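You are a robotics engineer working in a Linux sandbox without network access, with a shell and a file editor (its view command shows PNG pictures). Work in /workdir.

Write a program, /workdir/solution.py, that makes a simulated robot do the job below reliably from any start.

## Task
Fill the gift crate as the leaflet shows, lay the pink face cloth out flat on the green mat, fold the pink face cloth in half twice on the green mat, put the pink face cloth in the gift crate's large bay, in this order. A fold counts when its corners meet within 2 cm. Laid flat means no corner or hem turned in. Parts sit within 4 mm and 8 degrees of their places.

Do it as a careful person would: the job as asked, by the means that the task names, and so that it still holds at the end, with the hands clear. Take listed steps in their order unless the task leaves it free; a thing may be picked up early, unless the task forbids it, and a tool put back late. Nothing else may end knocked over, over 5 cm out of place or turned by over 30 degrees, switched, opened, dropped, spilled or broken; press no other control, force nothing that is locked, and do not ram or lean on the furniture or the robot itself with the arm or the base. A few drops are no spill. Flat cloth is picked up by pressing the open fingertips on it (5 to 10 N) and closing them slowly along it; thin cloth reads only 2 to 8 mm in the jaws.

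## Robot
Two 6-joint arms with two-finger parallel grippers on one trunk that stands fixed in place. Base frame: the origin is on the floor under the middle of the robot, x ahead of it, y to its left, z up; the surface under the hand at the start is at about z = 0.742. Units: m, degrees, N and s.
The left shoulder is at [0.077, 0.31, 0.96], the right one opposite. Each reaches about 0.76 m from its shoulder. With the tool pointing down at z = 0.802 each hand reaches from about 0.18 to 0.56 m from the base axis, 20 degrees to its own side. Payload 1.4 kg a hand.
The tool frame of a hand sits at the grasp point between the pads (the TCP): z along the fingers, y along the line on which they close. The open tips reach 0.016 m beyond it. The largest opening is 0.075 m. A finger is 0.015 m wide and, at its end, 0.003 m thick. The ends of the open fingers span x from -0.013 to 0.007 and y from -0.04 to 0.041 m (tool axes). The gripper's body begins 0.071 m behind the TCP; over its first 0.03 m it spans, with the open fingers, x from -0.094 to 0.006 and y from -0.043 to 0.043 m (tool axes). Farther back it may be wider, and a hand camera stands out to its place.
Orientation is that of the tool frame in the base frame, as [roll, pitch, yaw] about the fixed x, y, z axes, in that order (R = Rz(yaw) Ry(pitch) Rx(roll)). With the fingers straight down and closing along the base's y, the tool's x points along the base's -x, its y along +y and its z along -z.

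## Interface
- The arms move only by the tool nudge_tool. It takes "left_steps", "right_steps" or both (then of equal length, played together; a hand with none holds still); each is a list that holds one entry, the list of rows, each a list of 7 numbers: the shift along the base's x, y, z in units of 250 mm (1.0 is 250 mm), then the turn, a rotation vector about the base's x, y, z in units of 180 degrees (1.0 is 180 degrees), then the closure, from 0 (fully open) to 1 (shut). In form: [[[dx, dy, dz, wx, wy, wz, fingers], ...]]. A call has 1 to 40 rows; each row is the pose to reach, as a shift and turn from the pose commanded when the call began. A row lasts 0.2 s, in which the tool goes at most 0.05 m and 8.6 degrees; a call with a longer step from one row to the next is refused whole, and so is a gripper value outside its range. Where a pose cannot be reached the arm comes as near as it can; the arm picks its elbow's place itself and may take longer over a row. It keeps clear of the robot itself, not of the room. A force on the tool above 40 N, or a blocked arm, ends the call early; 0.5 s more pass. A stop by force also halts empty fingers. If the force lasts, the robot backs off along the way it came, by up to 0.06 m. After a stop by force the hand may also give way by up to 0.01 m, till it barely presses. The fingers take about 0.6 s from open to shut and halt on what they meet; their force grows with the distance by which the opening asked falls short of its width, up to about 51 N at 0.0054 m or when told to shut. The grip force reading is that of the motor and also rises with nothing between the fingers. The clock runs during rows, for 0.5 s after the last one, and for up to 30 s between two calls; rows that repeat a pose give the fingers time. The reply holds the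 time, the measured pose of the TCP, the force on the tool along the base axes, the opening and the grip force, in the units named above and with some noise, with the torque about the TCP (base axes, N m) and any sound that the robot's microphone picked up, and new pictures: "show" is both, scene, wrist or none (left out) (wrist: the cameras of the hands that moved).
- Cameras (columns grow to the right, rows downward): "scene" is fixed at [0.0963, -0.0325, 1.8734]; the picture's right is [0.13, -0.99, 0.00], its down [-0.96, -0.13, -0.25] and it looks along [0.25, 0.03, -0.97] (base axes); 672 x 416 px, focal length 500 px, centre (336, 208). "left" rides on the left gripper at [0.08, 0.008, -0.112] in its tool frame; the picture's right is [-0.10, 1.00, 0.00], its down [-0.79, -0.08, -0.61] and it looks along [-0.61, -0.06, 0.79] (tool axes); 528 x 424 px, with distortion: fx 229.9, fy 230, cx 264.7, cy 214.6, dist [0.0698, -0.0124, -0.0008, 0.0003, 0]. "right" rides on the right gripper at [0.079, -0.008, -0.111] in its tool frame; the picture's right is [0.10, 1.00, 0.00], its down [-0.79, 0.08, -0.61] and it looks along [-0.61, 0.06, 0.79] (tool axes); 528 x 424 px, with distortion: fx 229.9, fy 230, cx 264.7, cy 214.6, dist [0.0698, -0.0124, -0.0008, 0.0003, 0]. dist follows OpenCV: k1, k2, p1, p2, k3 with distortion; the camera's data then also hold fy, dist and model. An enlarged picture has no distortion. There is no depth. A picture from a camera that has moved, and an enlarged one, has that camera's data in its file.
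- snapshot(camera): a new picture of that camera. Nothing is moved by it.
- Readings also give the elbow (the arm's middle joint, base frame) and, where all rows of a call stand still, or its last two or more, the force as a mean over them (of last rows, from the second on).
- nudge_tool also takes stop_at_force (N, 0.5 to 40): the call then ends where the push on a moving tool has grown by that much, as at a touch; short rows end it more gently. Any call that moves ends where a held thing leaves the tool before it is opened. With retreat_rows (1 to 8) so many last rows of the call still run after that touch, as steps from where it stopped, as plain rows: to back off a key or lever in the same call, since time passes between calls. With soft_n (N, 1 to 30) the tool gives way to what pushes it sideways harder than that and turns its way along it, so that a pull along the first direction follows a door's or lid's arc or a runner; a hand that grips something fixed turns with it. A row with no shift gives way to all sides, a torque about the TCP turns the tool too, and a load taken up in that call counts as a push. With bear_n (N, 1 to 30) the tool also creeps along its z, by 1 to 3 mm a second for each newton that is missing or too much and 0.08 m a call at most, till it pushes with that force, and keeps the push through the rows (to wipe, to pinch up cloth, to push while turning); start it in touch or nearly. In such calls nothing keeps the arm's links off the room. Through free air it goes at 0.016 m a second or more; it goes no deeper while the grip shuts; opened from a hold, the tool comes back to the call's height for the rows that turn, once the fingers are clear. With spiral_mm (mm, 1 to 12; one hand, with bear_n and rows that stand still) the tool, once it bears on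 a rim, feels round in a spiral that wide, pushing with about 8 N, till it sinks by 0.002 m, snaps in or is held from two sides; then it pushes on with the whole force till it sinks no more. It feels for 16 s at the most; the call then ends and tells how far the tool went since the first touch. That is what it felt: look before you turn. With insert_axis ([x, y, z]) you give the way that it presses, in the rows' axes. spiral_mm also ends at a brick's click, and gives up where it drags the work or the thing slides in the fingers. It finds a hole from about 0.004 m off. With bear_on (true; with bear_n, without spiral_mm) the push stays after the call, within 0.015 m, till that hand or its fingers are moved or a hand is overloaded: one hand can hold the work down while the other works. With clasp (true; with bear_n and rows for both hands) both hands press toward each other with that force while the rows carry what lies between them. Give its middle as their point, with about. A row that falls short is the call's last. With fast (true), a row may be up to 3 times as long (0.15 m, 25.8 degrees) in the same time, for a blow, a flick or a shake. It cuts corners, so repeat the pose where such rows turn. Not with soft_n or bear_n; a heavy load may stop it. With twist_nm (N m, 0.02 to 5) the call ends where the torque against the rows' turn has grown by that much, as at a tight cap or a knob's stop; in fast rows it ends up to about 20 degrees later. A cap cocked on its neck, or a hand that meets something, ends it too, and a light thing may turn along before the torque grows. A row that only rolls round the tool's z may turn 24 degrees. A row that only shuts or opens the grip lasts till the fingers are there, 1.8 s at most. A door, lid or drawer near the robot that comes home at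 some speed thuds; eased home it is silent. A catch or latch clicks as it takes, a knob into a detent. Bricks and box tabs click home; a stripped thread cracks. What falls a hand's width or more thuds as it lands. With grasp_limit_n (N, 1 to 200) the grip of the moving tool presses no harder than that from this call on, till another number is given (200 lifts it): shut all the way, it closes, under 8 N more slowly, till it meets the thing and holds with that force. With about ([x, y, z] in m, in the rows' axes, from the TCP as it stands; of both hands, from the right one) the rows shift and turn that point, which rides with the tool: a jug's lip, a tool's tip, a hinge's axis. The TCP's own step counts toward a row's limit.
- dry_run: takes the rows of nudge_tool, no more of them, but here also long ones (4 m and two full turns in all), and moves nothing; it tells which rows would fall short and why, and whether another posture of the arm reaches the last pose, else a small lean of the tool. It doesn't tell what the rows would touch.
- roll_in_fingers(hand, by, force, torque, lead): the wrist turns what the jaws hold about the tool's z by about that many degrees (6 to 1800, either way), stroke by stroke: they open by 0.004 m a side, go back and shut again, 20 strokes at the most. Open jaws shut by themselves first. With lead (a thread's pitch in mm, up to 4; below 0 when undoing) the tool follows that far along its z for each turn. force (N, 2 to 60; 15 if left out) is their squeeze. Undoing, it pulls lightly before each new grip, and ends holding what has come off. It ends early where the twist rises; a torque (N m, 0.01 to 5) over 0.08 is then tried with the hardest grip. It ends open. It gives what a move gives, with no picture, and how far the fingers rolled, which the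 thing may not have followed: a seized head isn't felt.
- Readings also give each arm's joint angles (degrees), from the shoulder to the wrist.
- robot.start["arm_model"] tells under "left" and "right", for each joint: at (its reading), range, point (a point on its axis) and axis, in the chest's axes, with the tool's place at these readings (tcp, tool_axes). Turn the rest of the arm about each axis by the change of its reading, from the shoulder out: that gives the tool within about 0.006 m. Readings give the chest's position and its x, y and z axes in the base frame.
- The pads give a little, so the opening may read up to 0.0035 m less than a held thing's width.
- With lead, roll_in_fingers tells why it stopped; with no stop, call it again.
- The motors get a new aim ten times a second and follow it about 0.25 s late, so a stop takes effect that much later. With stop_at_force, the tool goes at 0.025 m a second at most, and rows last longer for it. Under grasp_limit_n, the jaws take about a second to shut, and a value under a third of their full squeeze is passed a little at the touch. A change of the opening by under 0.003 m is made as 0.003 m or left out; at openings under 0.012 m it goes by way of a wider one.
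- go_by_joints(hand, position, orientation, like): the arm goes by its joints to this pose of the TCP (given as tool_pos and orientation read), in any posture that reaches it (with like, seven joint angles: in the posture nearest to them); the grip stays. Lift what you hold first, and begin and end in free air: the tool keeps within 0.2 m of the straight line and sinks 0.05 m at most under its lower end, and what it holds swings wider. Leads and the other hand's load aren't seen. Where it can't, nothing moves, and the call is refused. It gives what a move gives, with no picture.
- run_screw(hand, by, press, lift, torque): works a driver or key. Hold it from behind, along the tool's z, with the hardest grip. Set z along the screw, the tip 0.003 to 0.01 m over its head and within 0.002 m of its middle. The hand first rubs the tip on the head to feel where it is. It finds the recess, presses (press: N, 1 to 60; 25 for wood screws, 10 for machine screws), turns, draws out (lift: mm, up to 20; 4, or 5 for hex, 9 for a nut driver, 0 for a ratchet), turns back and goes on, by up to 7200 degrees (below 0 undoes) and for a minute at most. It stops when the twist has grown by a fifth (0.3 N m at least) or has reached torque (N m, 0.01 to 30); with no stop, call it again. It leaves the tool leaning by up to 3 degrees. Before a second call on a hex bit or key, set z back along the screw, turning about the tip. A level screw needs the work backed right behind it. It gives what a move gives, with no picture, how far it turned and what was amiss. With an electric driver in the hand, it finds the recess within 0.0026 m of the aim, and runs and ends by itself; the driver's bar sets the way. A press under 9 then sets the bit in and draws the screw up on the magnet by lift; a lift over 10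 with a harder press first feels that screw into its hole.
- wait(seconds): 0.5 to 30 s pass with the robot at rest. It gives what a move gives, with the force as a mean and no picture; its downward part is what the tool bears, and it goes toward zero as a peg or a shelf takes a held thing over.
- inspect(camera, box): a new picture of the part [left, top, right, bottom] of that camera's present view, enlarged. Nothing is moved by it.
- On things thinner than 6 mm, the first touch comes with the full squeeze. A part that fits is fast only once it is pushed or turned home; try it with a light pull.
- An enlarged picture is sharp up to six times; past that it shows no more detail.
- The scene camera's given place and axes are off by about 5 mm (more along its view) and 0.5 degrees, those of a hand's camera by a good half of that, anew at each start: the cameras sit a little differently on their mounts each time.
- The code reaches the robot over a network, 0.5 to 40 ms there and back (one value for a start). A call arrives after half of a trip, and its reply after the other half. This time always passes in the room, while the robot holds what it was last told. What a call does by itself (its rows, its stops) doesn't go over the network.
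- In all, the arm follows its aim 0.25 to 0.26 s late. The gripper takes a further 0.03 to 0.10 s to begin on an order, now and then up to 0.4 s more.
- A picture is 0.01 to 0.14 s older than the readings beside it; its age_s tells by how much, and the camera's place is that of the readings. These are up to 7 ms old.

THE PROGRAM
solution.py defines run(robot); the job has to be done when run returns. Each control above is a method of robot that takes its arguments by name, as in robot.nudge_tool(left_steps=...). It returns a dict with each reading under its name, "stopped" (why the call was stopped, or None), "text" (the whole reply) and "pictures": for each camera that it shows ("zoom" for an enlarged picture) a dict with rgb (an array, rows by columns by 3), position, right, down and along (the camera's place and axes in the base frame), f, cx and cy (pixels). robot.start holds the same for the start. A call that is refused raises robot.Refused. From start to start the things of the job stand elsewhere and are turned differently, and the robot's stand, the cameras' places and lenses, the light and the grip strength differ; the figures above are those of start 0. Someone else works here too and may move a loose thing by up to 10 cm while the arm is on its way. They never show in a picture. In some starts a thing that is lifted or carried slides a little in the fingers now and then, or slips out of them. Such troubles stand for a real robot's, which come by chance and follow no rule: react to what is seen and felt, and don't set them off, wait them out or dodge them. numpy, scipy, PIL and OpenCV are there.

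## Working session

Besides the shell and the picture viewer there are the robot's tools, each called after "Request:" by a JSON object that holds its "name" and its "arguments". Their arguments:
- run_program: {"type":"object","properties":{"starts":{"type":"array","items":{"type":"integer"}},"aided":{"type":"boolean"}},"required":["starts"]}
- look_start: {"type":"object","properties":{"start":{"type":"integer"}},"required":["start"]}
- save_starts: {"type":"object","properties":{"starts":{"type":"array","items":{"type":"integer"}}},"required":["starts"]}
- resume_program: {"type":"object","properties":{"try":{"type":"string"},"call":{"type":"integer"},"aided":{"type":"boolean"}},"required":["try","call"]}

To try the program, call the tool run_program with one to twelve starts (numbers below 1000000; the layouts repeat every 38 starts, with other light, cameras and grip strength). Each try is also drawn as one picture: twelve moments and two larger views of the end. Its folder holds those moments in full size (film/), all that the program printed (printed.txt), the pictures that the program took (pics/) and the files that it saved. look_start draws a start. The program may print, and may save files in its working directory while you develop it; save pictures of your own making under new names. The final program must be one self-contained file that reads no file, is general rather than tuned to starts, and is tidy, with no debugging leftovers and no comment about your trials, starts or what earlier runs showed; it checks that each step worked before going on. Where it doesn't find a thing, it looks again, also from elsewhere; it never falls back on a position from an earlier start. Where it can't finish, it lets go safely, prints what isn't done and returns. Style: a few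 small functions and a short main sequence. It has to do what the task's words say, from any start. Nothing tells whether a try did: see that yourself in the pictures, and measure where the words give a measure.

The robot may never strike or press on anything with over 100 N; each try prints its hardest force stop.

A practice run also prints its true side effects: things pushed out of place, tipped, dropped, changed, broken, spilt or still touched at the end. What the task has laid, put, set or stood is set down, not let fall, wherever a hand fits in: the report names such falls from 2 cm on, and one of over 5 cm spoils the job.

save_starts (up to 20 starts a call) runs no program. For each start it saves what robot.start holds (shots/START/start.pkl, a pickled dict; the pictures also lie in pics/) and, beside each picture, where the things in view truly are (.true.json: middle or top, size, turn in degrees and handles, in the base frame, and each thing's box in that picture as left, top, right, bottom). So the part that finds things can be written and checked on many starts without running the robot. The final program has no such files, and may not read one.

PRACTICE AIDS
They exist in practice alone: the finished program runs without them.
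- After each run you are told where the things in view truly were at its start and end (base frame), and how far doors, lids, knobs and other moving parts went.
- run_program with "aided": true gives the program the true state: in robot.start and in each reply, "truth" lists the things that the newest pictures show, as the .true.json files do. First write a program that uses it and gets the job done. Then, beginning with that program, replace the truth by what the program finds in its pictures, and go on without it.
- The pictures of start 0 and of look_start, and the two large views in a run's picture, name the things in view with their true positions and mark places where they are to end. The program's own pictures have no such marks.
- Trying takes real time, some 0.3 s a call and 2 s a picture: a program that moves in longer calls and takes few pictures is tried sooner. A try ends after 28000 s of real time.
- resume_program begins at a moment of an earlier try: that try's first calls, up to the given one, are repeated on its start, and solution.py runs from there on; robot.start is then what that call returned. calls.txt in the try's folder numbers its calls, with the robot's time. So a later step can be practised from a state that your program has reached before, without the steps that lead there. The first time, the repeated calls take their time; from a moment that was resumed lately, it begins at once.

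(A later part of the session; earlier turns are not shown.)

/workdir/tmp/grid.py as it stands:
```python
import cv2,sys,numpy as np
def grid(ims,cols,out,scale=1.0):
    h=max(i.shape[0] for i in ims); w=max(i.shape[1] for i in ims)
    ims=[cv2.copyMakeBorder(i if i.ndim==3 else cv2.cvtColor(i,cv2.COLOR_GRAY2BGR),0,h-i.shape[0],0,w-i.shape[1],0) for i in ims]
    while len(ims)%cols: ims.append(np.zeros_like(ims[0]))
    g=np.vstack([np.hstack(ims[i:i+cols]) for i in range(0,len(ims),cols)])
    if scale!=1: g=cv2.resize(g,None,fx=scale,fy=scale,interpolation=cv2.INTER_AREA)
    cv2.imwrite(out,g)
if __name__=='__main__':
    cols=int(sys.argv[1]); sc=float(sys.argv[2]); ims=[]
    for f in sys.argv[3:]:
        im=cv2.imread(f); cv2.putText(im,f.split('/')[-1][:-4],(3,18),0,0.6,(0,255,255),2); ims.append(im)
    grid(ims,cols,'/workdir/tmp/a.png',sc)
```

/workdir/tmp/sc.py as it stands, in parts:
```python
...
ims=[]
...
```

Request:
{"name": "run_program", "arguments": {"starts": [4178,3389,4546,4598,1817,783,4878,5122,1074,4832,3553,5273]}}

```text
start 4178: the program ran to its end; ended at 705 s after 441 calls; force stops 0; side effects: none; picture: runs/065_start4178/film.png
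truly, at the start (base frame, m): soap dish middle [0.271, 0.207, 0.751], turned -171.0 degrees; round soap middle [0.371, 0.202, 0.752], turned 106.0 degrees; bath oil vial middle [0.473, 0.188, 0.776], turned -17.0 degrees; salt jar middle [0.587, 0.25, 0.773], turned 62.0 degrees; pink face cloth middle [0.417, -0.034, 0.763], its own corners [[0.42, 0.031, 0.745], [0.362, -0.041, 0.745], [0.446, -0.171, 0.745], [0.498, 0.042, 0.747]], 35% lying open; green mat top [0.383, -0.075, 0.742], turned 90.0 degrees; gift crate's large bay top [0.402, -0.4, 0.745], turned 90.0 degrees; yellow cap middle [0.262, 0.391, 0.753], turned -90.0 degrees; green cap middle [0.303, 0.391, 0.753], turned -90.0 degrees; pink cap middle [0.344, 0.391, 0.753], turned -90.0 degrees; pink cap middle [0.262, 0.35, 0.753], turned -90.0 degrees; yellow cap middle [0.303, 0.35, 0.753], turned -90.0 degrees; green cap middle [0.344, 0.35, 0.753], turned -90.0 degrees; cap tray middle [0.303, 0.35, 0.744], turned -90.0 degrees; green cap middle [0.262, 0.309, 0.753], turned -90.0 degrees; yellow cap middle [0.303, 0.309, 0.753], turned -90.0 degrees
truly, at the end (base frame, m): soap dish middle [0.264, -0.352, 0.769], turned -90.0 degrees; round soap middle [0.264, -0.352, 0.793], turned -87.0 degrees; bath oil vial middle [0.263, -0.419, 0.794], turned 60.0 degrees; salt jar middle [0.263, -0.465, 0.791], turned -87.0 degrees; pink face cloth middle [0.402, -0.401, 0.758], its own corners [[0.338, -0.451, 0.771], [0.331, -0.456, 0.749], [0.339, -0.467, 0.75], [0.343, -0.467, 0.758]], 27% lying open; green mat top [0.383, -0.075, 0.742], turned 90.0 degrees; gift crate's large bay top [0.403, -0.4, 0.745], turned 90.0 degrees; lavender soap middle [0.318, -0.595, 0.752], turned -86.0 degrees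; yellow cap middle [0.262, 0.391, 0.753], turned -90.0 degrees; green cap middle [0.303, 0.391, 0.753], turned -90.0 degrees; mint lip balm middle [0.322, 0.704, 0.776], turned -40.0 degrees; lip balm display middle [0.413, 0.55, 0.782], turned -90.0 degrees; pink cap middle [0.344, 0.391, 0.753], turned -90.0 degrees; gift crate middle [0.359, -0.4, 0.756], turned -90.0 degrees; pink cap middle [0.262, 0.35, 0.753], turned -90.0 degrees; rose lip balm middle [0.368, 0.704, 0.776], turned -40.0 degrees
truly, parts that move: brown soap box left front ear turns from 90 (shut) to 0 (open) degrees: 0 at the start, 0 to 0 on the way, 0 at the end; brown soap box left side turns from 90 (shut) to 0 (open) degrees: 0 at the start, 0 to 0 on the way, 0 at the end; brown soap box left back ear turns from 90 (shut) to 0 (open) degrees: 0 at the start, 0 to 0 on the way, 0 at the end; brown soap box inner wall turns from 90 (shut) to 0 (open) degrees: 0 at the start, 0 to 0 on the way, 0 at the end; brown soap box front wall turns from 90 (shut) to 0 (open) degrees: -0 at the start, -0 to -0 on the way, -0 at the end; brown soap box back wall turns from 90 (shut) to 0 (open) degrees: -0 at the start, -0 to -0 on the way, -0 at the end; brown soap box left lid wing turns from 90 (shut) to 0 (open) degrees: 0 at the start, 0 to 0 on the way, 0 at the end; brown soap box wall top turns from 90 (shut) to 0 (open) degrees: 0 at the start, 0 to 0 on the way, 0 at the end

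start 3389: the program ran to its end; ended at 964 s after 614 calls; force stops 0; side effects: none; picture: runs/065_start3389/film.png
truly, at the start (base frame, m): soap dish middle [0.486, 0.24, 0.751], turned 21.0 degrees; round soap middle [0.37, 0.189, 0.753], turned -89.0 degrees; bath oil vial middle [0.363, 0.259, 0.776], turned -127.0 degrees; salt jar middle [0.586, 0.26, 0.773], turned 37.0 degrees; pink face cloth middle [0.386, 0.046, 0.763], its own corners [[0.395, 0.118, 0.748], [0.335, 0.05, 0.745], [0.409, -0.094, 0.745], [0.441, 0.118, 0.747]], 34% lying open; green mat top [0.383, -0.025, 0.742], turned 90.0 degrees; gift crate's large bay top [0.402, -0.35, 0.745], turned 90.0 degrees; yellow cap middle [0.262, 0.441, 0.753], turned -90.0 degrees; green cap middle [0.303, 0.441, 0.753], turned -90.0 degrees; pink cap middle [0.262, 0.4, 0.753], turned -90.0 degrees; yellow cap middle [0.303, 0.4, 0.753], turned -90.0 degrees; pink cap middle [0.344, 0.441, 0.753], turned -90.0 degrees; green cap middle [0.262, 0.359, 0.753], turned -90.0 degrees; green cap middle [0.344, 0.4, 0.753], turned -90.0 degrees; cap tray middle [0.303, 0.4, 0.744], turned -90.0 degrees; yellow cap middle [0.303, 0.359, 0.753], turned -90.0 degrees
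truly, at the end (base frame, m): soap dish middle [0.264, -0.304, 0.769], turned -90.0 degrees; round soap middle [0.266, -0.304, 0.793], turned -151.0 degrees; bath oil vial middle [0.263, -0.37, 0.794], turned 9.0 degrees; salt jar middle [0.264, -0.417, 0.791], turned -77.0 degrees; pink face cloth middle [0.402, -0.362, 0.757], its own corners [[0.341, -0.414, 0.77], [0.333, -0.418, 0.748], [0.336, -0.429, 0.752], [0.342, -0.43, 0.759]], 27% lying open; green mat top [0.383, -0.025, 0.742], turned 90.0 degrees; gift crate's large bay top [0.403, -0.35, 0.745], turned 90.0 degrees; yellow cap middle [0.262, 0.441, 0.753], turned -90.0 degrees; lavender soap middle [0.318, -0.545, 0.752], turned -86.0 degrees; green cap middle [0.303, 0.441, 0.753], turned -90.0 degrees; pink cap middle [0.262, 0.4, 0.753], turned -90.0 degrees; pink cap middle [0.344, 0.441, 0.753], turned -90.0 degrees; brown soap box left front ear middle [0.271, -0.659, 0.741], turned to 0.0 degrees (shut 90.0, open 0.0); yellow cap middle [0.303, 0.4, 0.753], turned -90.0 degrees; cap tray middle [0.303, 0.4, 0.744], turned -90.0 degrees; green cap middle [0.344, 0.4, 0.753], turned -90.0 degrees
truly, parts that move: brown soap box left front ear turns from 90 (shut) to 0 (open) degrees: 0 at the start, 0 to 0 on the way, 0 at the end; brown soap box left side turns from 90 (shut) to 0 (open) degrees: 0 at the start, 0 to 0 on the way, 0 at the end; brown soap box inner wall turns from 90 (shut) to 0 (open) degrees: 0 at the start, 0 to 0 on the way, 0 at the end; brown soap box wall top turns from 90 (shut) to 0 (open) degrees: 0 at the start, 0 to 0 on the way, 0 at the end; brown soap box left back ear turns from 90 (shut) to 0 (open) degrees: 0 at the start, 0 to 0 on the way, 0 at the end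; brown soap box left lid wing turns from 90 (shut) to 0 (open) degrees: 0 at the start, 0 to 0 on the way, 0 at the end; brown soap box front wall turns from 90 (shut) to 0 (open) degrees: -0 at the start, -0 to -0 on the way, -0 at the end; brown soap box back wall turns from 90 (shut) to 0 (open) degrees: -0 at the start, -0 to -0 on the way, -0 at the end

start 4546: the program ran to its end; ended at 2226 s after 1226 calls; force stops 0; side effects: none; picture: runs/065_start4546/film.png
truly, at the start (base frame, m): soap dish middle [0.301, 0.286, 0.751], turned 14.0 degrees; round soap middle [0.456, 0.314, 0.752], turned 16.0 degrees; bath oil vial middle [0.532, 0.267, 0.776], turned -141.0 degrees; salt jar middle [0.645, 0.318, 0.773], turned 15.0 degrees; pink face cloth middle [0.492, 0.014, 0.763], its own corners [[0.492, 0.089, 0.745], [0.436, -0.002, 0.745], [0.527, -0.117, 0.745], [0.564, 0.089, 0.746]], 33% lying open; green mat top [0.433, 0.025, 0.742], turned 90.0 degrees; gift crate's large bay top [0.452, -0.3, 0.745], turned 90.0 degrees; yellow cap middle [0.312, 0.491, 0.753], turned -90.0 degrees; green cap middle [0.353, 0.491, 0.753], turned -90.0 degrees; pink cap middle [0.312, 0.45, 0.753], turned -90.0 degrees; pink cap middle [0.394, 0.491, 0.753], turned -90.0 degrees; yellow cap middle [0.353, 0.45, 0.753], turned -90.0 degrees; cap tray middle [0.353, 0.45, 0.744], turned -90.0 degrees; green cap middle [0.394, 0.45, 0.753], turned -90.0 degrees; green cap middle [0.312, 0.409, 0.753], turned -90.0 degrees; yellow cap middle [0.353, 0.409, 0.753], turned -90.0 degrees
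truly, at the end (base frame, m): soap dish middle [0.314, -0.254, 0.769], turned -90.0 degrees; round soap middle [0.311, -0.255, 0.793], turned 16.0 degrees; bath oil vial middle [0.312, -0.32, 0.794], turned 71.0 degrees; salt jar middle [0.314, -0.367, 0.791], turned 106.0 degrees; pink face cloth middle [0.455, -0.306, 0.758], its own corners [[0.391, -0.365, 0.749], [0.4, -0.376, 0.751], [0.398, -0.377, 0.758], [0.394, -0.368, 0.767]], 26% lying open; green mat top [0.433, 0.025, 0.742], turned 90.0 degrees; gift crate's large bay top [0.452, -0.3, 0.745], turned 90.0 degrees; yellow cap middle [0.312, 0.491, 0.753], turned -90.0 degrees; pink cap middle [0.312, 0.45, 0.753], turned -90.0 degrees; green cap middle [0.353, 0.491, 0.753], turned -90.0 degrees; brown soap box left front ear middle [0.321, -0.609, 0.741], turned to 0.0 degrees (shut 90.0, open 0.0); yellow cap middle [0.353, 0.45, 0.753], turned -90.0 degrees; green cap middle [0.312, 0.409, 0.753], turned -90.0 degrees; lavender soap middle [0.368, -0.495, 0.752], turned -86.0 degrees; pink cap middle [0.394, 0.491, 0.753], turned -90.0 degrees; cap tray middle [0.353, 0.45, 0.744], turned -90.0 degrees
truly, parts that move: brown soap box left front ear turns from 90 (shut) to 0 (open) degrees: 0 at the start, 0 to 0 on the way, 0 at the end; brown soap box inner wall turns from 90 (shut) to 0 (open) degrees: 0 at the start, 0 to 0 on the way, 0 at the end; brown soap box wall top turns from 90 (shut) to 0 (open) degrees: 0 at the start, 0 to 0 on the way, 0 at the end; brown soap box left side turns from 90 (shut) to 0 (open) degrees: 0 at the start, 0 to 0 on the way, 0 at the end; brown soap box front wall turns from 90 (shut) to 0 (open) degrees: -0 at the start, -0 to -0 on the way, -0 at the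 end; brown soap box left back ear turns from 90 (shut) to 0 (open) degrees: 0 at the start, 0 to 0 on the way, 0 at the end

start 4598: the program ran to its end; ended at 1661 s after 869 calls; force stops 0; side effects: none; picture: runs/065_start4598/film.png
truly, at the start (base frame, m): soap dish middle [0.269, 0.167, 0.751], turned 171.0 degrees; round soap middle [0.556, 0.173, 0.752], turned 39.0 degrees; bath oil vial middle [0.459, 0.24, 0.776], turned 99.0 degrees; salt jar middle [0.592, 0.296, 0.773], turned -76.0 degrees; pink face cloth middle [0.452, -0.106, 0.763], its own corners [[0.458, -0.034, 0.746], [0.4, -0.115, 0.745], [0.478, -0.242, 0.745], [0.531, -0.034, 0.746]], 34% lying open; green mat top [0.433, -0.075, 0.742], turned 90.0 degrees; gift crate's large bay top [0.452, -0.4, 0.745], turned 90.0 degrees; yellow cap middle [0.312, 0.391, 0.753], turned -90.0 degrees; green cap middle [0.353, 0.391, 0.753], turned -90.0 degrees; pink cap middle [0.312, 0.35, 0.753], turned -90.0 degrees; yellow cap middle [0.353, 0.35, 0.753], turned -90.0 degrees; pink cap middle [0.394, 0.391, 0.753], turned -90.0 degrees; green cap middle [0.312, 0.309, 0.753], turned -90.0 degrees; cap tray middle [0.353, 0.35, 0.744], turned -90.0 degrees; green cap middle [0.394, 0.35, 0.753], turned -90.0 degrees; yellow cap middle [0.353, 0.309, 0.753], turned -90.0 degrees
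truly, at the end (base frame, m): soap dish middle [0.313, -0.353, 0.769], turned 90.0 degrees; round soap middle [0.313, -0.352, 0.793], turned -50.0 degrees; bath oil vial middle [0.313, -0.419, 0.794], turned 40.0 degrees; salt jar middle [0.313, -0.467, 0.791], turned 103.0 degrees; pink face cloth middle [0.453, -0.403, 0.758], its own corners [[0.397, -0.472, 0.752], [0.389, -0.466, 0.758], [0.387, -0.462, 0.766], [0.392, -0.461, 0.748]], 26% lying open; green mat top [0.433, -0.075, 0.742], turned 90.0 degrees; gift crate's large bay top [0.452, -0.4, 0.745], turned 90.0 degrees; lavender soap middle [0.368, -0.595, 0.752], turned -86.0 degrees; yellow cap middle [0.312, 0.391, 0.753], turned -90.0 degrees; mint lip balm middle [0.372, 0.704, 0.776], turned -40.0 degrees; green cap middle [0.353, 0.391, 0.753], turned -90.0 degrees; gift crate middle [0.408, -0.4, 0.756], turned -90.0 degrees; pink cap middle [0.312, 0.35, 0.753], turned -90.0 degrees; pink cap middle [0.394, 0.391, 0.753], turned -90.0 degrees; rose lip balm middle [0.418, 0.704, 0.776], turned -40.0 degrees; brown soap box left front ear middle [0.321, -0.709, 0.741], turned to 0.0 degrees (shut 90.0, open 0.0)
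truly, parts that move: brown soap box left front ear turns from 90 (shut) to 0 (open) degrees: 0 at the start, 0 to 0 on the way, 0 at the end; brown soap box left side turns from 90 (shut) to 0 (open) degrees: 0 at the start, 0 to 0 on the way, 0 at the end; brown soap box left back ear turns from 90 (shut) to 0 (open) degrees: 0 at the start, 0 to 0 on the way, 0 at the end; brown soap box inner wall turns from 90 (shut) to 0 (open) degrees: 0 at the start, 0 to 0 on the way, 0 at the end; brown soap box wall top turns from 90 (shut) to 0 (open) degrees: 0 at the start, 0 to 0 on the way, 0 at the end; brown soap box front wall turns from 90 (shut) to 0 (open) degrees: -0 at the start, -0 to -0 on the way, -0 at the end

start 1817: the program ran to its end; ended at 700 s after 442 calls; force stops 0; side effects: none; picture: runs/065_start1817/film.png
truly, at the start (base frame, m): soap dish middle [0.257, 0.149, 0.751], turned 89.0 degrees; round soap middle [0.35, 0.155, 0.752], turned 144.0 degrees; bath oil vial middle [0.609, 0.186, 0.776], turned -40.0 degrees; salt jar middle [0.45, 0.148, 0.773], turned 73.0 degrees; pink face cloth middle [0.414, -0.08, 0.762], its own corners [[0.412, -0.008, 0.745], [0.355, -0.088, 0.745], [0.447, -0.225, 0.745], [0.475, 0.006, 0.746]], 36% lying open; green mat top [0.383, -0.125, 0.742], turned 90.0 degrees; gift crate's large bay top [0.402, -0.45, 0.745], turned 90.0 degrees; green cap middle [0.303, 0.341, 0.753], turned -90.0 degrees; yellow cap middle [0.262, 0.341, 0.753], turned -90.0 degrees; pink cap middle [0.344, 0.341, 0.753], turned -90.0 degrees; yellow cap middle [0.303, 0.3, 0.753], turned -90.0 degrees; pink cap middle [0.262, 0.3, 0.753], turned -90.0 degrees; green cap middle [0.344, 0.3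, 0.753], turned -90.0 degrees; cap tray middle [0.303, 0.3, 0.744], turned -90.0 degrees; lip balm display middle [0.413, 0.5, 0.782], turned -90.0 degrees; yellow cap middle [0.303, 0.259, 0.753], turned -90.0 degrees
truly, at the end (base frame, m): soap dish middle [0.263, -0.403, 0.769], turned -90.0 degrees; round soap middle [0.26, -0.403, 0.793], turned -51.0 degrees; bath oil vial middle [0.262, -0.469, 0.794], turned 110.0 degrees; salt jar middle [0.261, -0.516, 0.791], turned -91.0 degrees; pink face cloth middle [0.401, -0.454, 0.757], its own corners [[0.336, -0.508, 0.769], [0.332, -0.505, 0.748], [0.334, -0.518, 0.749], [0.342, -0.522, 0.755]], 26% lying open; green mat top [0.383, -0.125, 0.742], turned 90.0 degrees; gift crate's large bay top [0.401, -0.45, 0.745], turned 90.0 degrees; mint lip balm middle [0.322, 0.654, 0.776], turned -40.0 degrees; lavender soap middle [0.318, -0.645, 0.752], turned -86.0 degrees; gift crate middle [0.357, -0.45, 0.756], turned -90.0 degrees; rose lip balm middle [0.368, 0.654, 0.776], turned -40.0 degrees; honey lip balm middle [0.322, 0.7, 0.776], turned -90.0 degrees; lip balm display middle [0.413, 0.5, 0.782], turned -90.0 degrees; yellow cap middle [0.262, 0.341, 0.753], turned -90.0 degrees; honey lip balm middle [0.414, 0.654, 0.776], turned 10.0 degrees; green cap middle [0.303, 0.341, 0.753], turned -90.0 degrees
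truly, parts that move: brown soap box left front ear turns from 90 (shut) to 0 (open) degrees: 0 at the start, 0 to 0 on the way, 0 at the end; brown soap box left side turns from 90 (shut) to 0 (open) degrees: 0 at the start, 0 to 0 on the way, 0 at the end; brown soap box left back ear turns from 90 (shut) to 0 (open) degrees: 0 at the start, 0 to 0 on the way, 0 at the end; brown soap box inner wall turns from 90 (shut) to 0 (open) degrees: 0 at the start, 0 to 0 on the way, 0 at the end; brown soap box wall top turns from 90 (shut) to 0 (open) degrees: 0 at the start, 0 to 0 on the way, 0 at the end; brown soap box front wall turns from 90 (shut) to 0 (open) degrees: -0 at the start, -0 to -0 on the way, -0 at the end

start 783: the program ran to its end; ended at 1256 s after 720 calls; force stops 0; side effects: none; picture: runs/065_start783/film.png
truly, at the start (base frame, m): soap dish middle [0.228, 0.139, 0.751], turned -101.0 degrees; round soap middle [0.514, 0.202, 0.752], turned 40.0 degrees; bath oil vial middle [0.424, 0.142, 0.776], turned 58.0 degrees; salt jar middle [0.566, 0.107, 0.773], turned 82.0 degrees; pink face cloth middle [0.359, -0.088, 0.761], its own corners [[0.335, -0.013, 0.751], [0.302, -0.114, 0.745], [0.419, -0.215, 0.745], [0.399, 0.002, 0.749]], 36% lying open; green mat top [0.333, -0.125, 0.742], turned 90.0 degrees; gift crate's large bay top [0.352, -0.45, 0.745], turned 90.0 degrees; pink cap middle [0.294, 0.341, 0.753], turned -90.0 degrees; green cap middle [0.253, 0.341, 0.753], turned -90.0 degrees; lip balm display middle [0.363, 0.5, 0.782], turned -90.0 degrees; yellow cap middle [0.212, 0.341, 0.753], turned -90.0 degrees; green cap middle [0.294, 0.3, 0.753], turned -90.0 degrees; yellow cap middle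 [0.253, 0.3, 0.753], turned -90.0 degrees; display sign middle [0.408, 0.3, 0.78], turned -90.0 degrees; pink cap middle [0.212, 0.3, 0.753], turned -90.0 degrees; cap tray middle [0.253, 0.3, 0.744], turned -90.0 degrees
truly, at the end (base frame, m): soap dish middle [0.246, -0.406, 0.769], turned 90.0 degrees; round soap middle [0.244, -0.406, 0.793], turned -65.0 degrees; bath oil vial middle [0.245, -0.472, 0.794], turned -134.0 degrees; salt jar middle [0.245, -0.519, 0.791], turned -115.0 degrees; pink face cloth middle [0.39, -0.451, 0.758], its own corners [[0.333, -0.522, 0.751], [0.324, -0.511, 0.748], [0.328, -0.513, 0.771], [0.333, -0.519, 0.758]], 26% lying open; green mat top [0.333, -0.125, 0.742], turned 90.0 degrees; gift crate's large bay top [0.384, -0.451, 0.745], turned 91.0 degrees; mint lip balm middle [0.272, 0.654, 0.776], turned -40.0 degrees; lavender soap middle [0.268, -0.645, 0.752], turned -86.0 degrees; gift crate middle [0.34, -0.452, 0.756], turned -89.0 degrees; rose lip balm middle [0.318, 0.654, 0.776], turned -40.0 degrees; honey lip balm middle [0.272, 0.7, 0.776], turned -90.0 degrees; lip balm display middle [0.363, 0.5, 0.782], turned -90.0 degrees; honey lip balm middle [0.364, 0.654, 0.776], turned 10.0 degrees; charcoal soap middle [0.378, -0.65, 0.752], turned -95.0 degrees; yellow cap middle [0.212, 0.341, 0.753], turned -90.0 degrees
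truly, parts that move: brown soap box left front ear turns from 90 (shut) to 0 (open) degrees: 0 at the start, 0 to 0 on the way, 0 at the end; brown soap box left side turns from 90 (shut) to 0 (open) degrees: 0 at the start, 0 to 0 on the way, 0 at the end; brown soap box left back ear turns from 90 (shut) to 0 (open) degrees: 0 at the start, 0 to 0 on the way, 0 at the end; brown soap box front wall turns from 90 (shut) to 0 (open) degrees: -0 at the start, -0 to -0 on the way, -0 at the end; brown soap box wall top turns from 90 (shut) to 0 (open) degrees: 0 at the start, 0 to 0 on the way, 0 at the end; brown soap box inner wall turns from 90 (shut) to 0 (open) degrees: 0 at the start, 0 to 0 on the way, 0 at the end

start 4878: the program ran to its end; ended at 1942 s after 1074 calls; force stops 0; side effects: none; picture: runs/065_start4878/film.png
truly, at the start (base frame, m): soap dish middle [0.356, 0.192, 0.753], turned -3.0 degrees; round soap middle [0.636, 0.268, 0.752], turned -169.0 degrees; bath oil vial middle [0.466, 0.24, 0.776], turned -80.0 degrees; salt jar middle [0.329, 0.283, 0.773], turned -90.0 degrees; pink face cloth middle [0.448, 0.005, 0.763], its own corners [[0.437, 0.08, 0.748], [0.395, -0.017, 0.745], [0.501, -0.124, 0.745], [0.498, 0.094, 0.747]], 34% lying open; green mat top [0.433, -0.025, 0.742], turned 90.0 degrees; gift crate's large bay top [0.452, -0.35, 0.745], turned 90.0 degrees; yellow cap middle [0.312, 0.441, 0.753], turned -90.0 degrees; pink cap middle [0.312, 0.4, 0.753], turned -90.0 degrees; green cap middle [0.353, 0.441, 0.753], turned -90.0 degrees; yellow cap middle [0.353, 0.4, 0.753], turned -90.0 degrees; green cap middle [0.312, 0.359, 0.753], turned -90.0 degrees; pink cap middle [0.394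, 0.441, 0.753], turned -90.0 degrees; yellow cap middle [0.353, 0.359, 0.753], turned -90.0 degrees; cap tray middle [0.353, 0.4, 0.744], turned -90.0 degrees; green cap middle [0.394, 0.4, 0.753], turned -90.0 degrees
truly, at the end (base frame, m): soap dish middle [0.314, -0.304, 0.769], turned -90.0 degrees; round soap middle [0.312, -0.304, 0.793], turned 69.0 degrees; bath oil vial middle [0.312, -0.369, 0.794], turned 116.0 degrees; salt jar middle [0.313, -0.416, 0.791], turned 82.0 degrees; pink face cloth middle [0.451, -0.351, 0.757], its own corners [[0.387, -0.41, 0.766], [0.389, -0.411, 0.748], [0.392, -0.419, 0.751], [0.391, -0.419, 0.757]], 26% lying open; green mat top [0.433, -0.025, 0.742], turned 90.0 degrees; gift crate's large bay top [0.452, -0.35, 0.745], turned 90.0 degrees; yellow cap middle [0.312, 0.441, 0.753], turned -90.0 degrees; lavender soap middle [0.368, -0.545, 0.752], turned -86.0 degrees; green cap middle [0.353, 0.441, 0.753], turned -90.0 degrees; pink cap middle [0.312, 0.4, 0.753], turned -90.0 degrees; brown soap box left front ear middle [0.321, -0.659, 0.741], turned to 0.0 degrees (shut 90.0, open 0.0); yellow cap middle [0.353, 0.4, 0.753], turned -90.0 degrees; pink cap middle [0.394, 0.441, 0.753], turned -90.0 degrees; green cap middle [0.312, 0.359, 0.753], turned -90.0 degrees; cap tray middle [0.353, 0.4, 0.744], turned -90.0 degrees
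truly, parts that move: brown soap box left front ear turns from 90 (shut) to 0 (open) degrees: 0 at the start, 0 to 0 on the way, 0 at the end; brown soap box left side turns from 90 (shut) to 0 (open) degrees: 0 at the start, 0 to 0 on the way, 0 at the end; brown soap box inner wall turns from 90 (shut) to 0 (open) degrees: 0 at the start, 0 to 0 on the way, 0 at the end; brown soap box wall top turns from 90 (shut) to 0 (open) degrees: 0 at the start, 0 to 0 on the way, 0 at the end; brown soap box front wall turns from 90 (shut) to 0 (open) degrees: -0 at the start, -0 to -0 on the way, -0 at the end; brown soap box left lid wing turns from 90 (shut) to 0 (open) degrees: 0 at the start, 0 to 0 on the way, 0 at the end; brown soap box left back ear turns from 90 (shut) to 0 (open) degrees: 0 at the start, 0 to 0 on the way, 0 at the end; brown soap box back wall turns from 90 (shut) to 0 (open) degrees: -0 at the start, -0 to -0 on the way, -0 at the end

start 5122: the program ran to its end; ended at 644 s after 400 calls; force stops 0; side effects: none; picture: runs/065_start5122/film.png
truly, at the start (base frame, m): soap dish middle [0.256, 0.124, 0.753], turned -58.0 degrees; round soap middle [0.45, 0.161, 0.752], turned -134.0 degrees; bath oil vial middle [0.379, 0.131, 0.776], turned 57.0 degrees; salt jar middle [0.628, 0.164, 0.773], turned 65.0 degrees; pink face cloth middle [0.402, -0.139, 0.763], its own corners [[0.392, -0.064, 0.749], [0.351, -0.157, 0.745], [0.454, -0.266, 0.745], [0.454, -0.051, 0.747]], 33% lying open; green mat top [0.383, -0.125, 0.742], turned 90.0 degrees; gift crate's large bay top [0.402, -0.45, 0.745], turned 90.0 degrees; green cap middle [0.303, 0.341, 0.753], turned -90.0 degrees; yellow cap middle [0.262, 0.341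, 0.753], turned -90.0 degrees; pink cap middle [0.344, 0.341, 0.753], turned -90.0 degrees; yellow cap middle [0.303, 0.3, 0.753], turned -90.0 degrees; pink cap middle [0.262, 0.3, 0.753], turned -90.0 degrees; green cap middle [0.344, 0.3, 0.753], turned -90.0 degrees; cap tray middle [0.303, 0.3, 0.744], turned -90.0 degrees; lip balm display middle [0.413, 0.5, 0.782], turned -90.0 degrees; yellow cap middle [0.303, 0.259, 0.753], turned -90.0 degrees
truly, at the end (base frame, m): soap dish middle [0.263, -0.403, 0.769], turned 90.0 degrees; round soap middle [0.26, -0.403, 0.793], turned 167.0 degrees; bath oil vial middle [0.262, -0.468, 0.794], turned 28.0 degrees; salt jar middle [0.261, -0.516, 0.791], turned -99.0 degrees; pink face cloth middle [0.403, -0.449, 0.758], its own corners [[0.336, -0.506, 0.768], [0.336, -0.504, 0.748], [0.344, -0.516, 0.751], [0.338, -0.512, 0.758]], 25% lying open; green mat top [0.383, -0.125, 0.742], turned 90.0 degrees; gift crate's large bay top [0.401, -0.45, 0.745], turned 90.0 degrees; mint lip balm middle [0.322, 0.654, 0.776], turned -40.0 degrees; lavender soap middle [0.318, -0.645, 0.752], turned -86.0 degrees; gift crate middle [0.357, -0.45, 0.756], turned -90.0 degrees; rose lip balm middle [0.368, 0.654, 0.776], turned -40.0 degrees; honey lip balm middle [0.322, 0.7, 0.776], turned -90.0 degrees; lip balm display middle [0.413, 0.5, 0.782], turned -90.0 degrees; yellow cap middle [0.262, 0.341, 0.753], turned -90.0 degrees; honey lip balm middle [0.414, 0.654, 0.776], turned 10.0 degrees; green cap middle [0.303, 0.341, 0.753], turned -90.0 degrees
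truly, parts that move: brown soap box left front ear turns from 90 (shut) to 0 (open) degrees: 0 at the start, 0 to 0 on the way, 0 at the end; brown soap box left side turns from 90 (shut) to 0 (open) degrees: 0 at the start, 0 to 0 on the way, 0 at the end; brown soap box left back ear turns from 90 (shut) to 0 (open) degrees: 0 at the start, 0 to 0 on the way, 0 at the end; brown soap box inner wall turns from 90 (shut) to 0 (open) degrees: 0 at the start, 0 to 0 on the way, 0 at the end; brown soap box wall top turns from 90 (shut) to 0 (open) degrees: 0 at the start, 0 to 0 on the way, 0 at the end; brown soap box front wall turns from 90 (shut) to 0 (open) degrees: -0 at the start, -0 to -0 on the way, -0 at the end

start 1074: the program ran to its end; ended at 1004 s after 616 calls; force stops 0; side effects: none; picture: runs/065_start1074/film.png
truly, at the start (base frame, m): soap dish middle [0.291, 0.248, 0.751], turned 147.0 degrees; round soap middle [0.449, 0.212, 0.752], turned 172.0 degrees; bath oil vial middle [0.478, 0.363, 0.776], turned -42.0 degrees; salt jar middle [0.572, 0.238, 0.773], turned -83.0 degrees; pink face cloth middle [0.353, 0.011, 0.762], its own corners [[0.355, 0.071, 0.746], [0.292, 0.006, 0.745], [0.38, -0.133, 0.745], [0.424, 0.087, 0.749]], 37% lying open; green mat top [0.333, -0.025, 0.742], turned 90.0 degrees; gift crate's large bay top [0.352, -0.35, 0.745], turned 90.0 degrees; green cap middle [0.253, 0.441, 0.753], turned -90.0 degrees; yellow cap middle [0.212, 0.441, 0.753], turned -90.0 degrees; pink cap middle [0.294, 0.441, 0.753], turned -90.0 degrees; yellow cap middle [0.253, 0.4, 0.753], turned -90.0 degrees; pink cap middle [0.212, 0.4, 0.753], turned -90.0 degrees; green cap middle [0.294,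 0.4, 0.753], turned -90.0 degrees; cap tray middle [0.253, 0.4, 0.744], turned -90.0 degrees; yellow cap middle [0.253, 0.359, 0.753], turned -90.0 degrees; green cap middle [0.212, 0.359, 0.753], turned -90.0 degrees
truly, at the end (base frame, m): soap dish middle [0.245, -0.3, 0.769], turned 90.0 degrees; round soap middle [0.245, -0.301, 0.793], turned 37.0 degrees; bath oil vial middle [0.243, -0.367, 0.794], turned 169.0 degrees; salt jar middle [0.244, -0.415, 0.791], turned 81.0 degrees; pink face cloth middle [0.385, -0.352, 0.757], its own corners [[0.318, -0.405, 0.77], [0.318, -0.409, 0.748], [0.32, -0.417, 0.752], [0.324, -0.42, 0.757]], 27% lying open; green mat top [0.333, -0.025, 0.742], turned 90.0 degrees; gift crate's large bay top [0.383, -0.349, 0.745], turned 90.0 degrees; lavender soap middle [0.268, -0.545, 0.752], turned -86.0 degrees; yellow cap middle [0.212, 0.441, 0.753], turned -90.0 degrees; green cap middle [0.253, 0.441, 0.753], turned -90.0 degrees; pink cap middle [0.294, 0.441, 0.753], turned -90.0 degrees; pink cap middle [0.212, 0.4, 0.753], turned -90.0 degrees; yellow cap middle [0.253, 0.4, 0.753], turned -90.0 degrees; charcoal soap middle [0.378, -0.55, 0.752], turned -95.0 degrees; lip balm display middle [0.363, 0.6, 0.782], turned -90.0 degrees; brown soap box left front ear middle [0.221, -0.659, 0.741], turned to 0.0 degrees (shut 90.0, open 0.0)
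truly, parts that move: brown soap box left side turns from 90 (shut) to 0 (open) degrees: 0 at the start, 0 to 0 on the way, 0 at the end; brown soap box left back ear turns from 90 (shut) to 0 (open) degrees: 0 at the start, 0 to 0 on the way, 0 at the end; brown soap box front wall turns from 90 (shut) to 0 (open) degrees: -0 at the start, -0 to -0 on the way, -0 at the end; brown soap box left front ear turns from 90 (shut) to 0 (open) degrees: 0 at the start, 0 to 0 on the way, 0 at the end; brown soap box wall top turns from 90 (shut) to 0 (open) degrees: 0 at the start, 0 to 0 on the way, 0 at the end; brown soap box inner wall turns from 90 (shut) to 0 (open) degrees: 0 at the start, 0 to 0 on the way, 0 at the end; brown soap box back wall turns from 90 (shut) to 0 (open) degrees: -0 at the start, -0 to -0 on the way, -0 at the end; brown soap box left lid wing turns from 90 (shut) to 0 (open) degrees: 0 at the start, 0 to 0 on the way, 0 at the end

start 4832: the program ran to its end; ended at 918 s after 549 calls; force stops 0; side effects: none; picture: runs/065_start4832/film.png
truly, at the start (base frame, m): soap dish middle [0.278, 0.391, 0.751], turned 120.0 degrees; round soap middle [0.375, 0.4, 0.752], turned -64.0 degrees; bath oil vial middle [0.546, 0.438, 0.776], turned -114.0 degrees; salt jar middle [0.454, 0.386, 0.773], turned 95.0 degrees; pink face cloth middle [0.415, 0.166, 0.763], its own corners [[0.432, 0.231, 0.748], [0.364, 0.167, 0.745], [0.438, 0.024, 0.745], [0.468, 0.24, 0.746]], 34% lying open; green mat top [0.383, 0.125, 0.742], turned 90.0 degrees; gift crate's large bay top [0.402, -0.2, 0.745], turned 90.0 degrees; gift crate middle [0.358, -0.2, 0.756], turned -90.0 degrees; yellow cap middle [0.303, 0.509, 0.753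], turned -90.0 degrees; pink cap middle [0.344, 0.509, 0.753], turned -90.0 degrees; green cap middle [0.261, 0.509, 0.753], turned -90.0 degrees; yellow cap middle [0.303, 0.55, 0.753], turned -90.0 degrees; green cap middle [0.344, 0.55, 0.753], turned -90.0 degrees; pink cap middle [0.261, 0.55, 0.753], turned -90.0 degrees; display sign middle [0.458, 0.55, 0.78], turned -90.0 degrees; cap tray middle [0.303, 0.55, 0.744], turned -90.0 degrees
truly, at the end (base frame, m): soap dish middle [0.264, -0.154, 0.769], turned -91.0 degrees; round soap middle [0.263, -0.154, 0.793], turned 163.0 degrees; bath oil vial middle [0.263, -0.22, 0.794], turned 49.0 degrees; salt jar middle [0.263, -0.267, 0.791], turned 81.0 degrees; pink face cloth middle [0.399, -0.206, 0.757], its own corners [[0.34, -0.262, 0.771], [0.337, -0.267, 0.748], [0.337, -0.275, 0.752], [0.344, -0.274, 0.763]], 26% lying open; green mat top [0.383, 0.125, 0.742], turned 90.0 degrees; gift crate's large bay top [0.402, -0.2, 0.745], turned 90.0 degrees; pink cap middle [0.261, 0.55, 0.753], turned -90.0 degrees; green cap middle [0.261, 0.509, 0.753], turned -90.0 degrees; yellow cap middle [0.261, 0.592, 0.753], turned -90.0 degrees; yellow cap middle [0.303, 0.55, 0.753], turned -90.0 degrees; yellow cap middle [0.303, 0.509, 0.753], turned -90.0 degrees; green cap middle [0.303, 0.592, 0.753], turned -90.0 degrees; brown soap box left front ear middle [0.272, -0.509, 0.741], turned to 0.0 degrees (shut 90.0, open 0.0); cap tray middle [0.303, 0.55, 0.744], turned -90.0 degrees; brown soap box inner wall middle [0.227, -0.62, 0.741], turned to 0.0 degrees (shut 90.0, open 0.0)
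truly, parts that move: brown soap box inner wall turns from 90 (shut) to 0 (open) degrees: 0 at the start, 0 to 0 on the way, 0 at the end; brown soap box left front ear turns from 90 (shut) to 0 (open) degrees: 0 at the start, 0 to 0 on the way, 0 at the end; brown soap box wall top turns from 90 (shut) to 0 (open) degrees: 0 at the start, 0 to 0 on the way, 0 at the end; brown soap box front wall turns from 90 (shut) to 0 (open) degrees: -0 at the start, -0 to -0 on the way, -0 at the end; brown soap box left side turns from 90 (shut) to 0 (open) degrees: 0 at the start, 0 to 0 on the way, 0 at the end; brown soap box right front ear turns from 90 (shut) to 0 (open) degrees: 0 at the start, 0 to 0 on the way, 0 at the end; brown soap box right side turns from 90 (shut) to 0 (open) degrees: 0 at the start, 0 to 0 on the way, 0 at the end; brown soap box left back ear turns from 90 (shut) to 0 (open) degrees: 0 at the start, 0 to 0 on the way, 0 at the end

start 3553: the program ran to its end; ended at 1007 s after 610 calls; force stops 0; side effects: none; picture: runs/065_start3553/film.png
truly, at the start (base frame, m): soap dish middle [0.288, 0.101, 0.753], turned -29.0 degrees; round soap middle [0.477, 0.146, 0.752], turned 31.0 degrees; bath oil vial middle [0.378, 0.13, 0.776], turned 152.0 degrees; salt jar middle [0.308, 0.19, 0.773], turned 4.0 degrees; pink face cloth middle [0.447, -0.162, 0.762], its own corners [[0.442, -0.089, 0.745], [0.39, -0.164, 0.745], [0.485, -0.302, 0.745], [0.504, -0.086, 0.747]], 36% lying open; gift crate's large bay top [0.452, -0.45, 0.745], turned 90.0 degrees; green cap middle [0.312, 0.259, 0.753], turned -90.0 degrees; yellow cap middle [0.353, 0.259, 0.753], turned -90.0 degrees; pink cap middle [0.394, 0.259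, 0.753], turned -90.0 degrees; pink cap middle [0.312, 0.3, 0.753], turned -90.0 degrees; yellow cap middle [0.353, 0.3, 0.753], turned -90.0 degrees; gift crate middle [0.408, -0.45, 0.756], turned -90.0 degrees; cap tray middle [0.353, 0.3, 0.744], turned -90.0 degrees; green cap middle [0.394, 0.3, 0.753], turned -90.0 degrees; yellow cap middle [0.312, 0.341, 0.753], turned -90.0 degrees; green cap middle [0.353, 0.341, 0.753], turned -90.0 degrees
truly, at the end (base frame, m): soap dish middle [0.312, -0.403, 0.769], turned 90.0 degrees; round soap middle [0.313, -0.4, 0.793], turned -90.0 degrees; bath oil vial middle [0.312, -0.47, 0.794], turned 120.0 degrees; salt jar middle [0.312, -0.516, 0.791], turned 134.0 degrees; pink face cloth middle [0.451, -0.444, 0.758], its own corners [[0.392, -0.511, 0.759], [0.401, -0.516, 0.752], [0.39, -0.506, 0.748], [0.393, -0.511, 0.771]], 26% lying open; green mat top [0.433, -0.125, 0.742], turned 90.0 degrees; gift crate's large bay top [0.452, -0.45, 0.745], turned 90.0 degrees; lavender soap middle [0.368, -0.645, 0.752], turned -86.0 degrees; gift crate middle [0.408, -0.45, 0.756], turned -90.0 degrees; mint lip balm middle [0.372, 0.654, 0.776], turned -40.0 degrees; honey lip balm middle [0.372, 0.7, 0.776], turned -90.0 degrees; yellow cap middle [0.312, 0.341, 0.753], turned -90.0 degrees; rose lip balm middle [0.418, 0.654, 0.776], turned -40.0 degrees; green cap middle [0.353, 0.341, 0.753], turned -90.0 degrees; brown soap box left front ear middle [0.321, -0.759, 0.741], turned to 0.0 degrees (shut 90.0, open 0.0); pink cap middle [0.312, 0.3, 0.753], turned -90.0 degrees
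truly, parts that move: brown soap box left side turns from 90 (shut) to 0 (open) degrees: 0 at the start, 0 to 0 on the way, 0 at the end; brown soap box left front ear turns from 90 (shut) to 0 (open) degrees: 0 at the start, 0 to 0 on the way, 0 at the end; brown soap box left back ear turns from 90 (shut) to 0 (open) degrees: 0 at the start, 0 to 0 on the way, 0 at the end; brown soap box left lid wing turns from 90 (shut) to 0 (open) degrees: 0 at the start, 0 to 0 on the way, 0 at the end; brown soap box inner wall turns from 90 (shut) to 0 (open) degrees: 0 at the start, 0 to 0 on the way, 0 at the end; brown soap box front wall turns from 90 (shut) to 0 (open) degrees: -0 at the start, -0 to -0 on the way, -0 at the end

start 5273: the program ran to its end; ended at 856 s after 524 calls; force stops 0; side effects: none; picture: runs/065_start5273/film.png
truly, at the start (base frame, m): soap dish middle [0.243, 0.233, 0.751], turned 139.0 degrees; round soap middle [0.515, 0.211, 0.752], turned -173.0 degrees; bath oil vial middle [0.584, 0.266, 0.776], turned 112.0 degrees; salt jar middle [0.364, 0.246, 0.773], turned 28.0 degrees; pink face cloth middle [0.336, -0.077, 0.763], its own corners [[0.309, -0.001, 0.746], [0.286, -0.106, 0.745], [0.415, -0.193, 0.745], [0.374, 0.021, 0.747]], 34% lying open; green mat top [0.333, -0.025, 0.742], turned 90.0 degrees; gift crate's large bay top [0.352, -0.35, 0.745], turned 90.0 degrees; green cap middle [0.253, 0.441, 0.753], turned -90.0 degrees; pink cap middle [0.294, 0.441, 0.753], turned -90.0 degrees; yellow cap middle [0.212, 0.441, 0.753], turned -90.0 degrees; yellow cap middle [0.253, 0.4, 0.753], turned -90.0 degrees; green cap middle [0.294, 0.4, 0.753], turned -90.0 degrees; pink cap middle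 [0.212, 0.4, 0.753], turned -90.0 degrees; cap tray middle [0.253, 0.4, 0.744], turned -90.0 degrees; yellow cap middle [0.253, 0.359, 0.753], turned -90.0 degrees; pink cap middle [0.294, 0.359, 0.753], turned -90.0 degrees
truly, at the end (base frame, m): soap dish middle [0.248, -0.304, 0.769], turned 90.0 degrees; round soap middle [0.252, -0.304, 0.793], turned 52.0 degrees; bath oil vial middle [0.249, -0.37, 0.794], turned 23.0 degrees; salt jar middle [0.251, -0.418, 0.791], turned -168.0 degrees; pink face cloth middle [0.387, -0.35, 0.758], its own corners [[0.326, -0.408, 0.771], [0.315, -0.404, 0.748], [0.323, -0.416, 0.752], [0.325, -0.415, 0.762]], 26% lying open; green mat top [0.333, -0.025, 0.742], turned 90.0 degrees; gift crate's large bay top [0.389, -0.35, 0.745], turned 91.0 degrees; lavender soap middle [0.268, -0.545, 0.752], turned -86.0 degrees; yellow cap middle [0.212, 0.441, 0.753], turned -90.0 degrees; green cap middle [0.253, 0.441, 0.753], turned -90.0 degrees; pink cap middle [0.294, 0.441, 0.753], turned -90.0 degrees; pink cap middle [0.212, 0.4, 0.753], turned -90.0 degrees; brown soap box left front ear middle [0.221, -0.659, 0.741], turned to 0.0 degrees (shut 90.0, open 0.0); yellow cap middle [0.253, 0.4, 0.753], turned -90.0 degrees; lip balm display middle [0.363, 0.6, 0.782], turned -90.0 degrees; green cap middle [0.294, 0.4, 0.753], turned -90.0 degrees
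truly, parts that move: brown soap box left front ear turns from 90 (shut) to 0 (open) degrees: 0 at the start, 0 to 0 on the way, 0 at the end; brown soap box left side turns from 90 (shut) to 0 (open) degrees: 0 at the start, 0 to 0 on the way, 0 at the end; brown soap box left back ear turns from 90 (shut) to 0 (open) degrees: 0 at the start, 0 to 0 on the way, 0 at the end; brown soap box front wall turns from 90 (shut) to 0 (open) degrees: -0 at the start, -0 to -0 on the way, -0 at the end; brown soap box wall top turns from 90 (shut) to 0 (open) degrees: 0 at the start, 0 to 0 on the way, 0 at the end; brown soap box inner wall turns from 90 (shut) to 0 (open) degrees: 0 at the start, 0 to 0 on the way, 0 at the end
```

```bash
cd /workdir && cmp solution.py tmp/sol_065.py && echo same && for d in runs/065_*; do echo -n "$d printed: "; cat $d/printed.txt | head -2; echo; done | grep -v '^$'; cat tmp/sc.py | head -30; python3 - <<'E'
import numpy as np
R={
4178:([.403,-.4,90],[[.264,-.352],[.264,-.352],[.263,-.419],[.263,-.465]],[[.338,-.451,.771],[.331,-.456,.749],[.339,-.467,.75],[.343,-.467,.758]]),
3389:([.403,-.35,90],[[.264,-.304],[.266,-.304],[.263,-.37],[.264,-.417]],[[.341,-.414,.77],[.333,-.418,.748],[.336,-.429,.752],[.342,-.43,.759]]),
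4546:([.452,-.3,90],[[.314,-.254],[.311,-.255],[.312,-.32],[.314,-.367]],[[.391,-.365,.749],[.4,-.376,.751],[.398,-.377,.758],[.394,-.368,.767]]),
4598:([.452,-.4,90],[[.313,-.353],[.313,-.352],[.313,-.419],[.313,-.467]],[[.397,-.472,.752],[.389,-.466,.758],[.387,-.462,.766],[.392,-.461,.748]]),
1817:([.401,-.45,90],[[.263,-.403],[.26,-.403],[.262,-.469],[.261,-.516]],[[.336,-.508,.769],[.332,-.505,.748],[.334,-.518,.749],[.342,-.522,.755]]),
783:([.384,-.451,91],[[.246,-.406],[.244,-.406],[.245,-.472],[.245,-.519]],[[.333,-.522,.751],[.324,-.511,.748],[.328,-.513,.771],[.333,-.519,.758]]),
4878:([.452,-.35,90],[[.314,-.304],[.312,-.304],[.312,-.369],[.313,-.416]],[[.387,-.41,.766],[.389,-.411,.748],[.392,-.419,.751],[.391,-.419,.757]]),
5122:([.401,-.45,90],[[.263,-.403],[.26,-.403],[.262,-.468],[.261,-.516]],[[.336,-.506,.768],[.336,-.504,.748],[.344,-.516,.751],[.338,-.512,.758]]),
1074:([.383,-.349,90],[[.245,-.3],[.245,-.301],[.243,-.367],[.244,-.415]],[[.318,-.405,.77],[.318,-.409,.748],[.32,-.417,.752],[.324,-.42,.757]]),
4832:([.402,-.2,90],[[.264,-.154],[.263,-.154],[.263,-.22],[.263,-.267]],[[.34,-.262,.771],[.337,-.267,.748],[.337,-.275,.752],[.344,-.274,.763]]),
3553:([.452,-.45,90],[[.312,-.403],[.313,-.4],[.312,-.47],[.312,-.516]],[[.392,-.511,.759],[.401,-.516,.752],[.39,-.506,.748],[.393,-.511,.771]]),
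5273:([.389,-.35,91],[[.248,-.304],[.252,-.304],[.249,-.37],[.251,-.418]],[[.326,-.408,.771],[.315,-.404,.748],[.323,-.416,.752],[.325,-.415,.762]])}
L=np.array([[-.139,.0465],[-.139,.0465],[-.139,-.020],[-.139,-.067]])
for k,(b,p,c) in R.items():
    a=np.radians(b[2]-90); M=np.array([[np.cos(a),-np.sin(a)],[np.sin(a),np.cos(a)]]); c=np.array(c)
    e=np.linalg.norm(np.array(p)-(L@M.T+b[:2]),axis=1)*1000
    print(k,'parts off mm',e.round(1),'corners horiz',(np.linalg.norm(c[:,None,:2]-c[:,:2],axis=2).max()*1000).round(1),'3d',(np.linalg.norm(c[:,None]-c,axis=2).max()*1000).round(1))
E
python3 - <<'E'
import cv2,numpy as np
S=[4178,3389,4546,4598,1817,783,4878,5122,1074,4832,3553,5273]; ims=[]
import glob
for s in S:
    a=cv2.imread(sorted(glob.glob(f'/workdir/runs/065_start{s}/film/*'))[-1]); a=cv2.resize(a,(480,300),interpolation=cv2.INTER_AREA); cv2.putText(a,str(s),(5,290),0,0.8,(0,255,255),2); ims.append(a)
cv2.imwrite('/workdir/tmp/b.png',np.vstack([np.hstack(ims[i:i+4]) for i in (0,4,8)]))
E
```

```text
same
runs/065_start1074 printed: 
runs/065_start1817 printed: 
runs/065_start3389 printed: 
runs/065_start3553 printed: 
runs/065_start4178 printed: 
runs/065_start4546 printed: 
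runs/065_start4598 printed: 
runs/065_start4832 printed: 
runs/065_start4878 printed: 
runs/065_start5122 printed: 
runs/065_start5273 printed: 
runs/065_start783 printed: 
import json,glob,sys,cv2,numpy as np
sys.path.insert(0,'/workdir/tmp')
from grid import grid
ims=[]
for run in sys.argv[1:]:
    fs=[f for f in sorted(glob.glob(f'/workdir/runs/{run}/pics/*_zoom.json'),key=lambda f:int(f.split('/')[-1].split('_')[0]))]
    n=0
    for f in fs:
        d=json.load(open(f)); k=int(f.split('/')[-1].split('_')[0])
        if d['position'][2]>1.3 and k>150:
            im=cv2.imread(f[:-4]+'png'); im=cv2.resize(im,(200,int(200*im.shape[0]/im.shape[1])),interpolation=cv2.INTER_AREA)[:170]
            cv2.putText(im,f'{run[9:]}:{k}',(3,14),0,.5,(0,255,255),1); ims.append(im); n+=1
    while len(ims)%8: ims.append(np.zeros((10,10,3),np.uint8))
grid(ims,8,'/workdir/tmp/a.png',1)
4178 parts off mm [1.5 1.5 1.4 2.2] corners horiz 16.8 3d 26.4
3389 parts off mm [0.5 2.1 1.  0. ] corners horiz 16.0 3d 24.0
4546 parts off mm [1.1 2.5 1.  1. ] corners horiz 14.2 3d 18.9
4598 parts off mm [0.5 1.5 1.  0. ] corners horiz 14.1 3d 19.9
1817 parts off mm [1.1 2.1 1.  1.4] corners horiz 19.7 3d 22.4
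783 parts off mm [2.  1.  1.5 1.8] corners horiz 14.2 3d 23.4
4878 parts off mm [1.1 1.1 1.4 1. ] corners horiz 10.3 3d 18.2
5122 parts off mm [1.1 2.1 2.  1.4] corners horiz 14.4 3d 21.3
1074 parts off mm [2.7 1.8 2.2 1. ] corners horiz 16.2 3d 22.4
4832 parts off mm [1.1 0.5 0.  0. ] corners horiz 13.3 3d 23.7
3553 parts off mm [1.1 3.5 1.  1.4] corners horiz 14.9 3d 23.7
5273 parts off mm [2.3 3.4 2.8 1.4] corners horiz 14.9 3d 25.8
```

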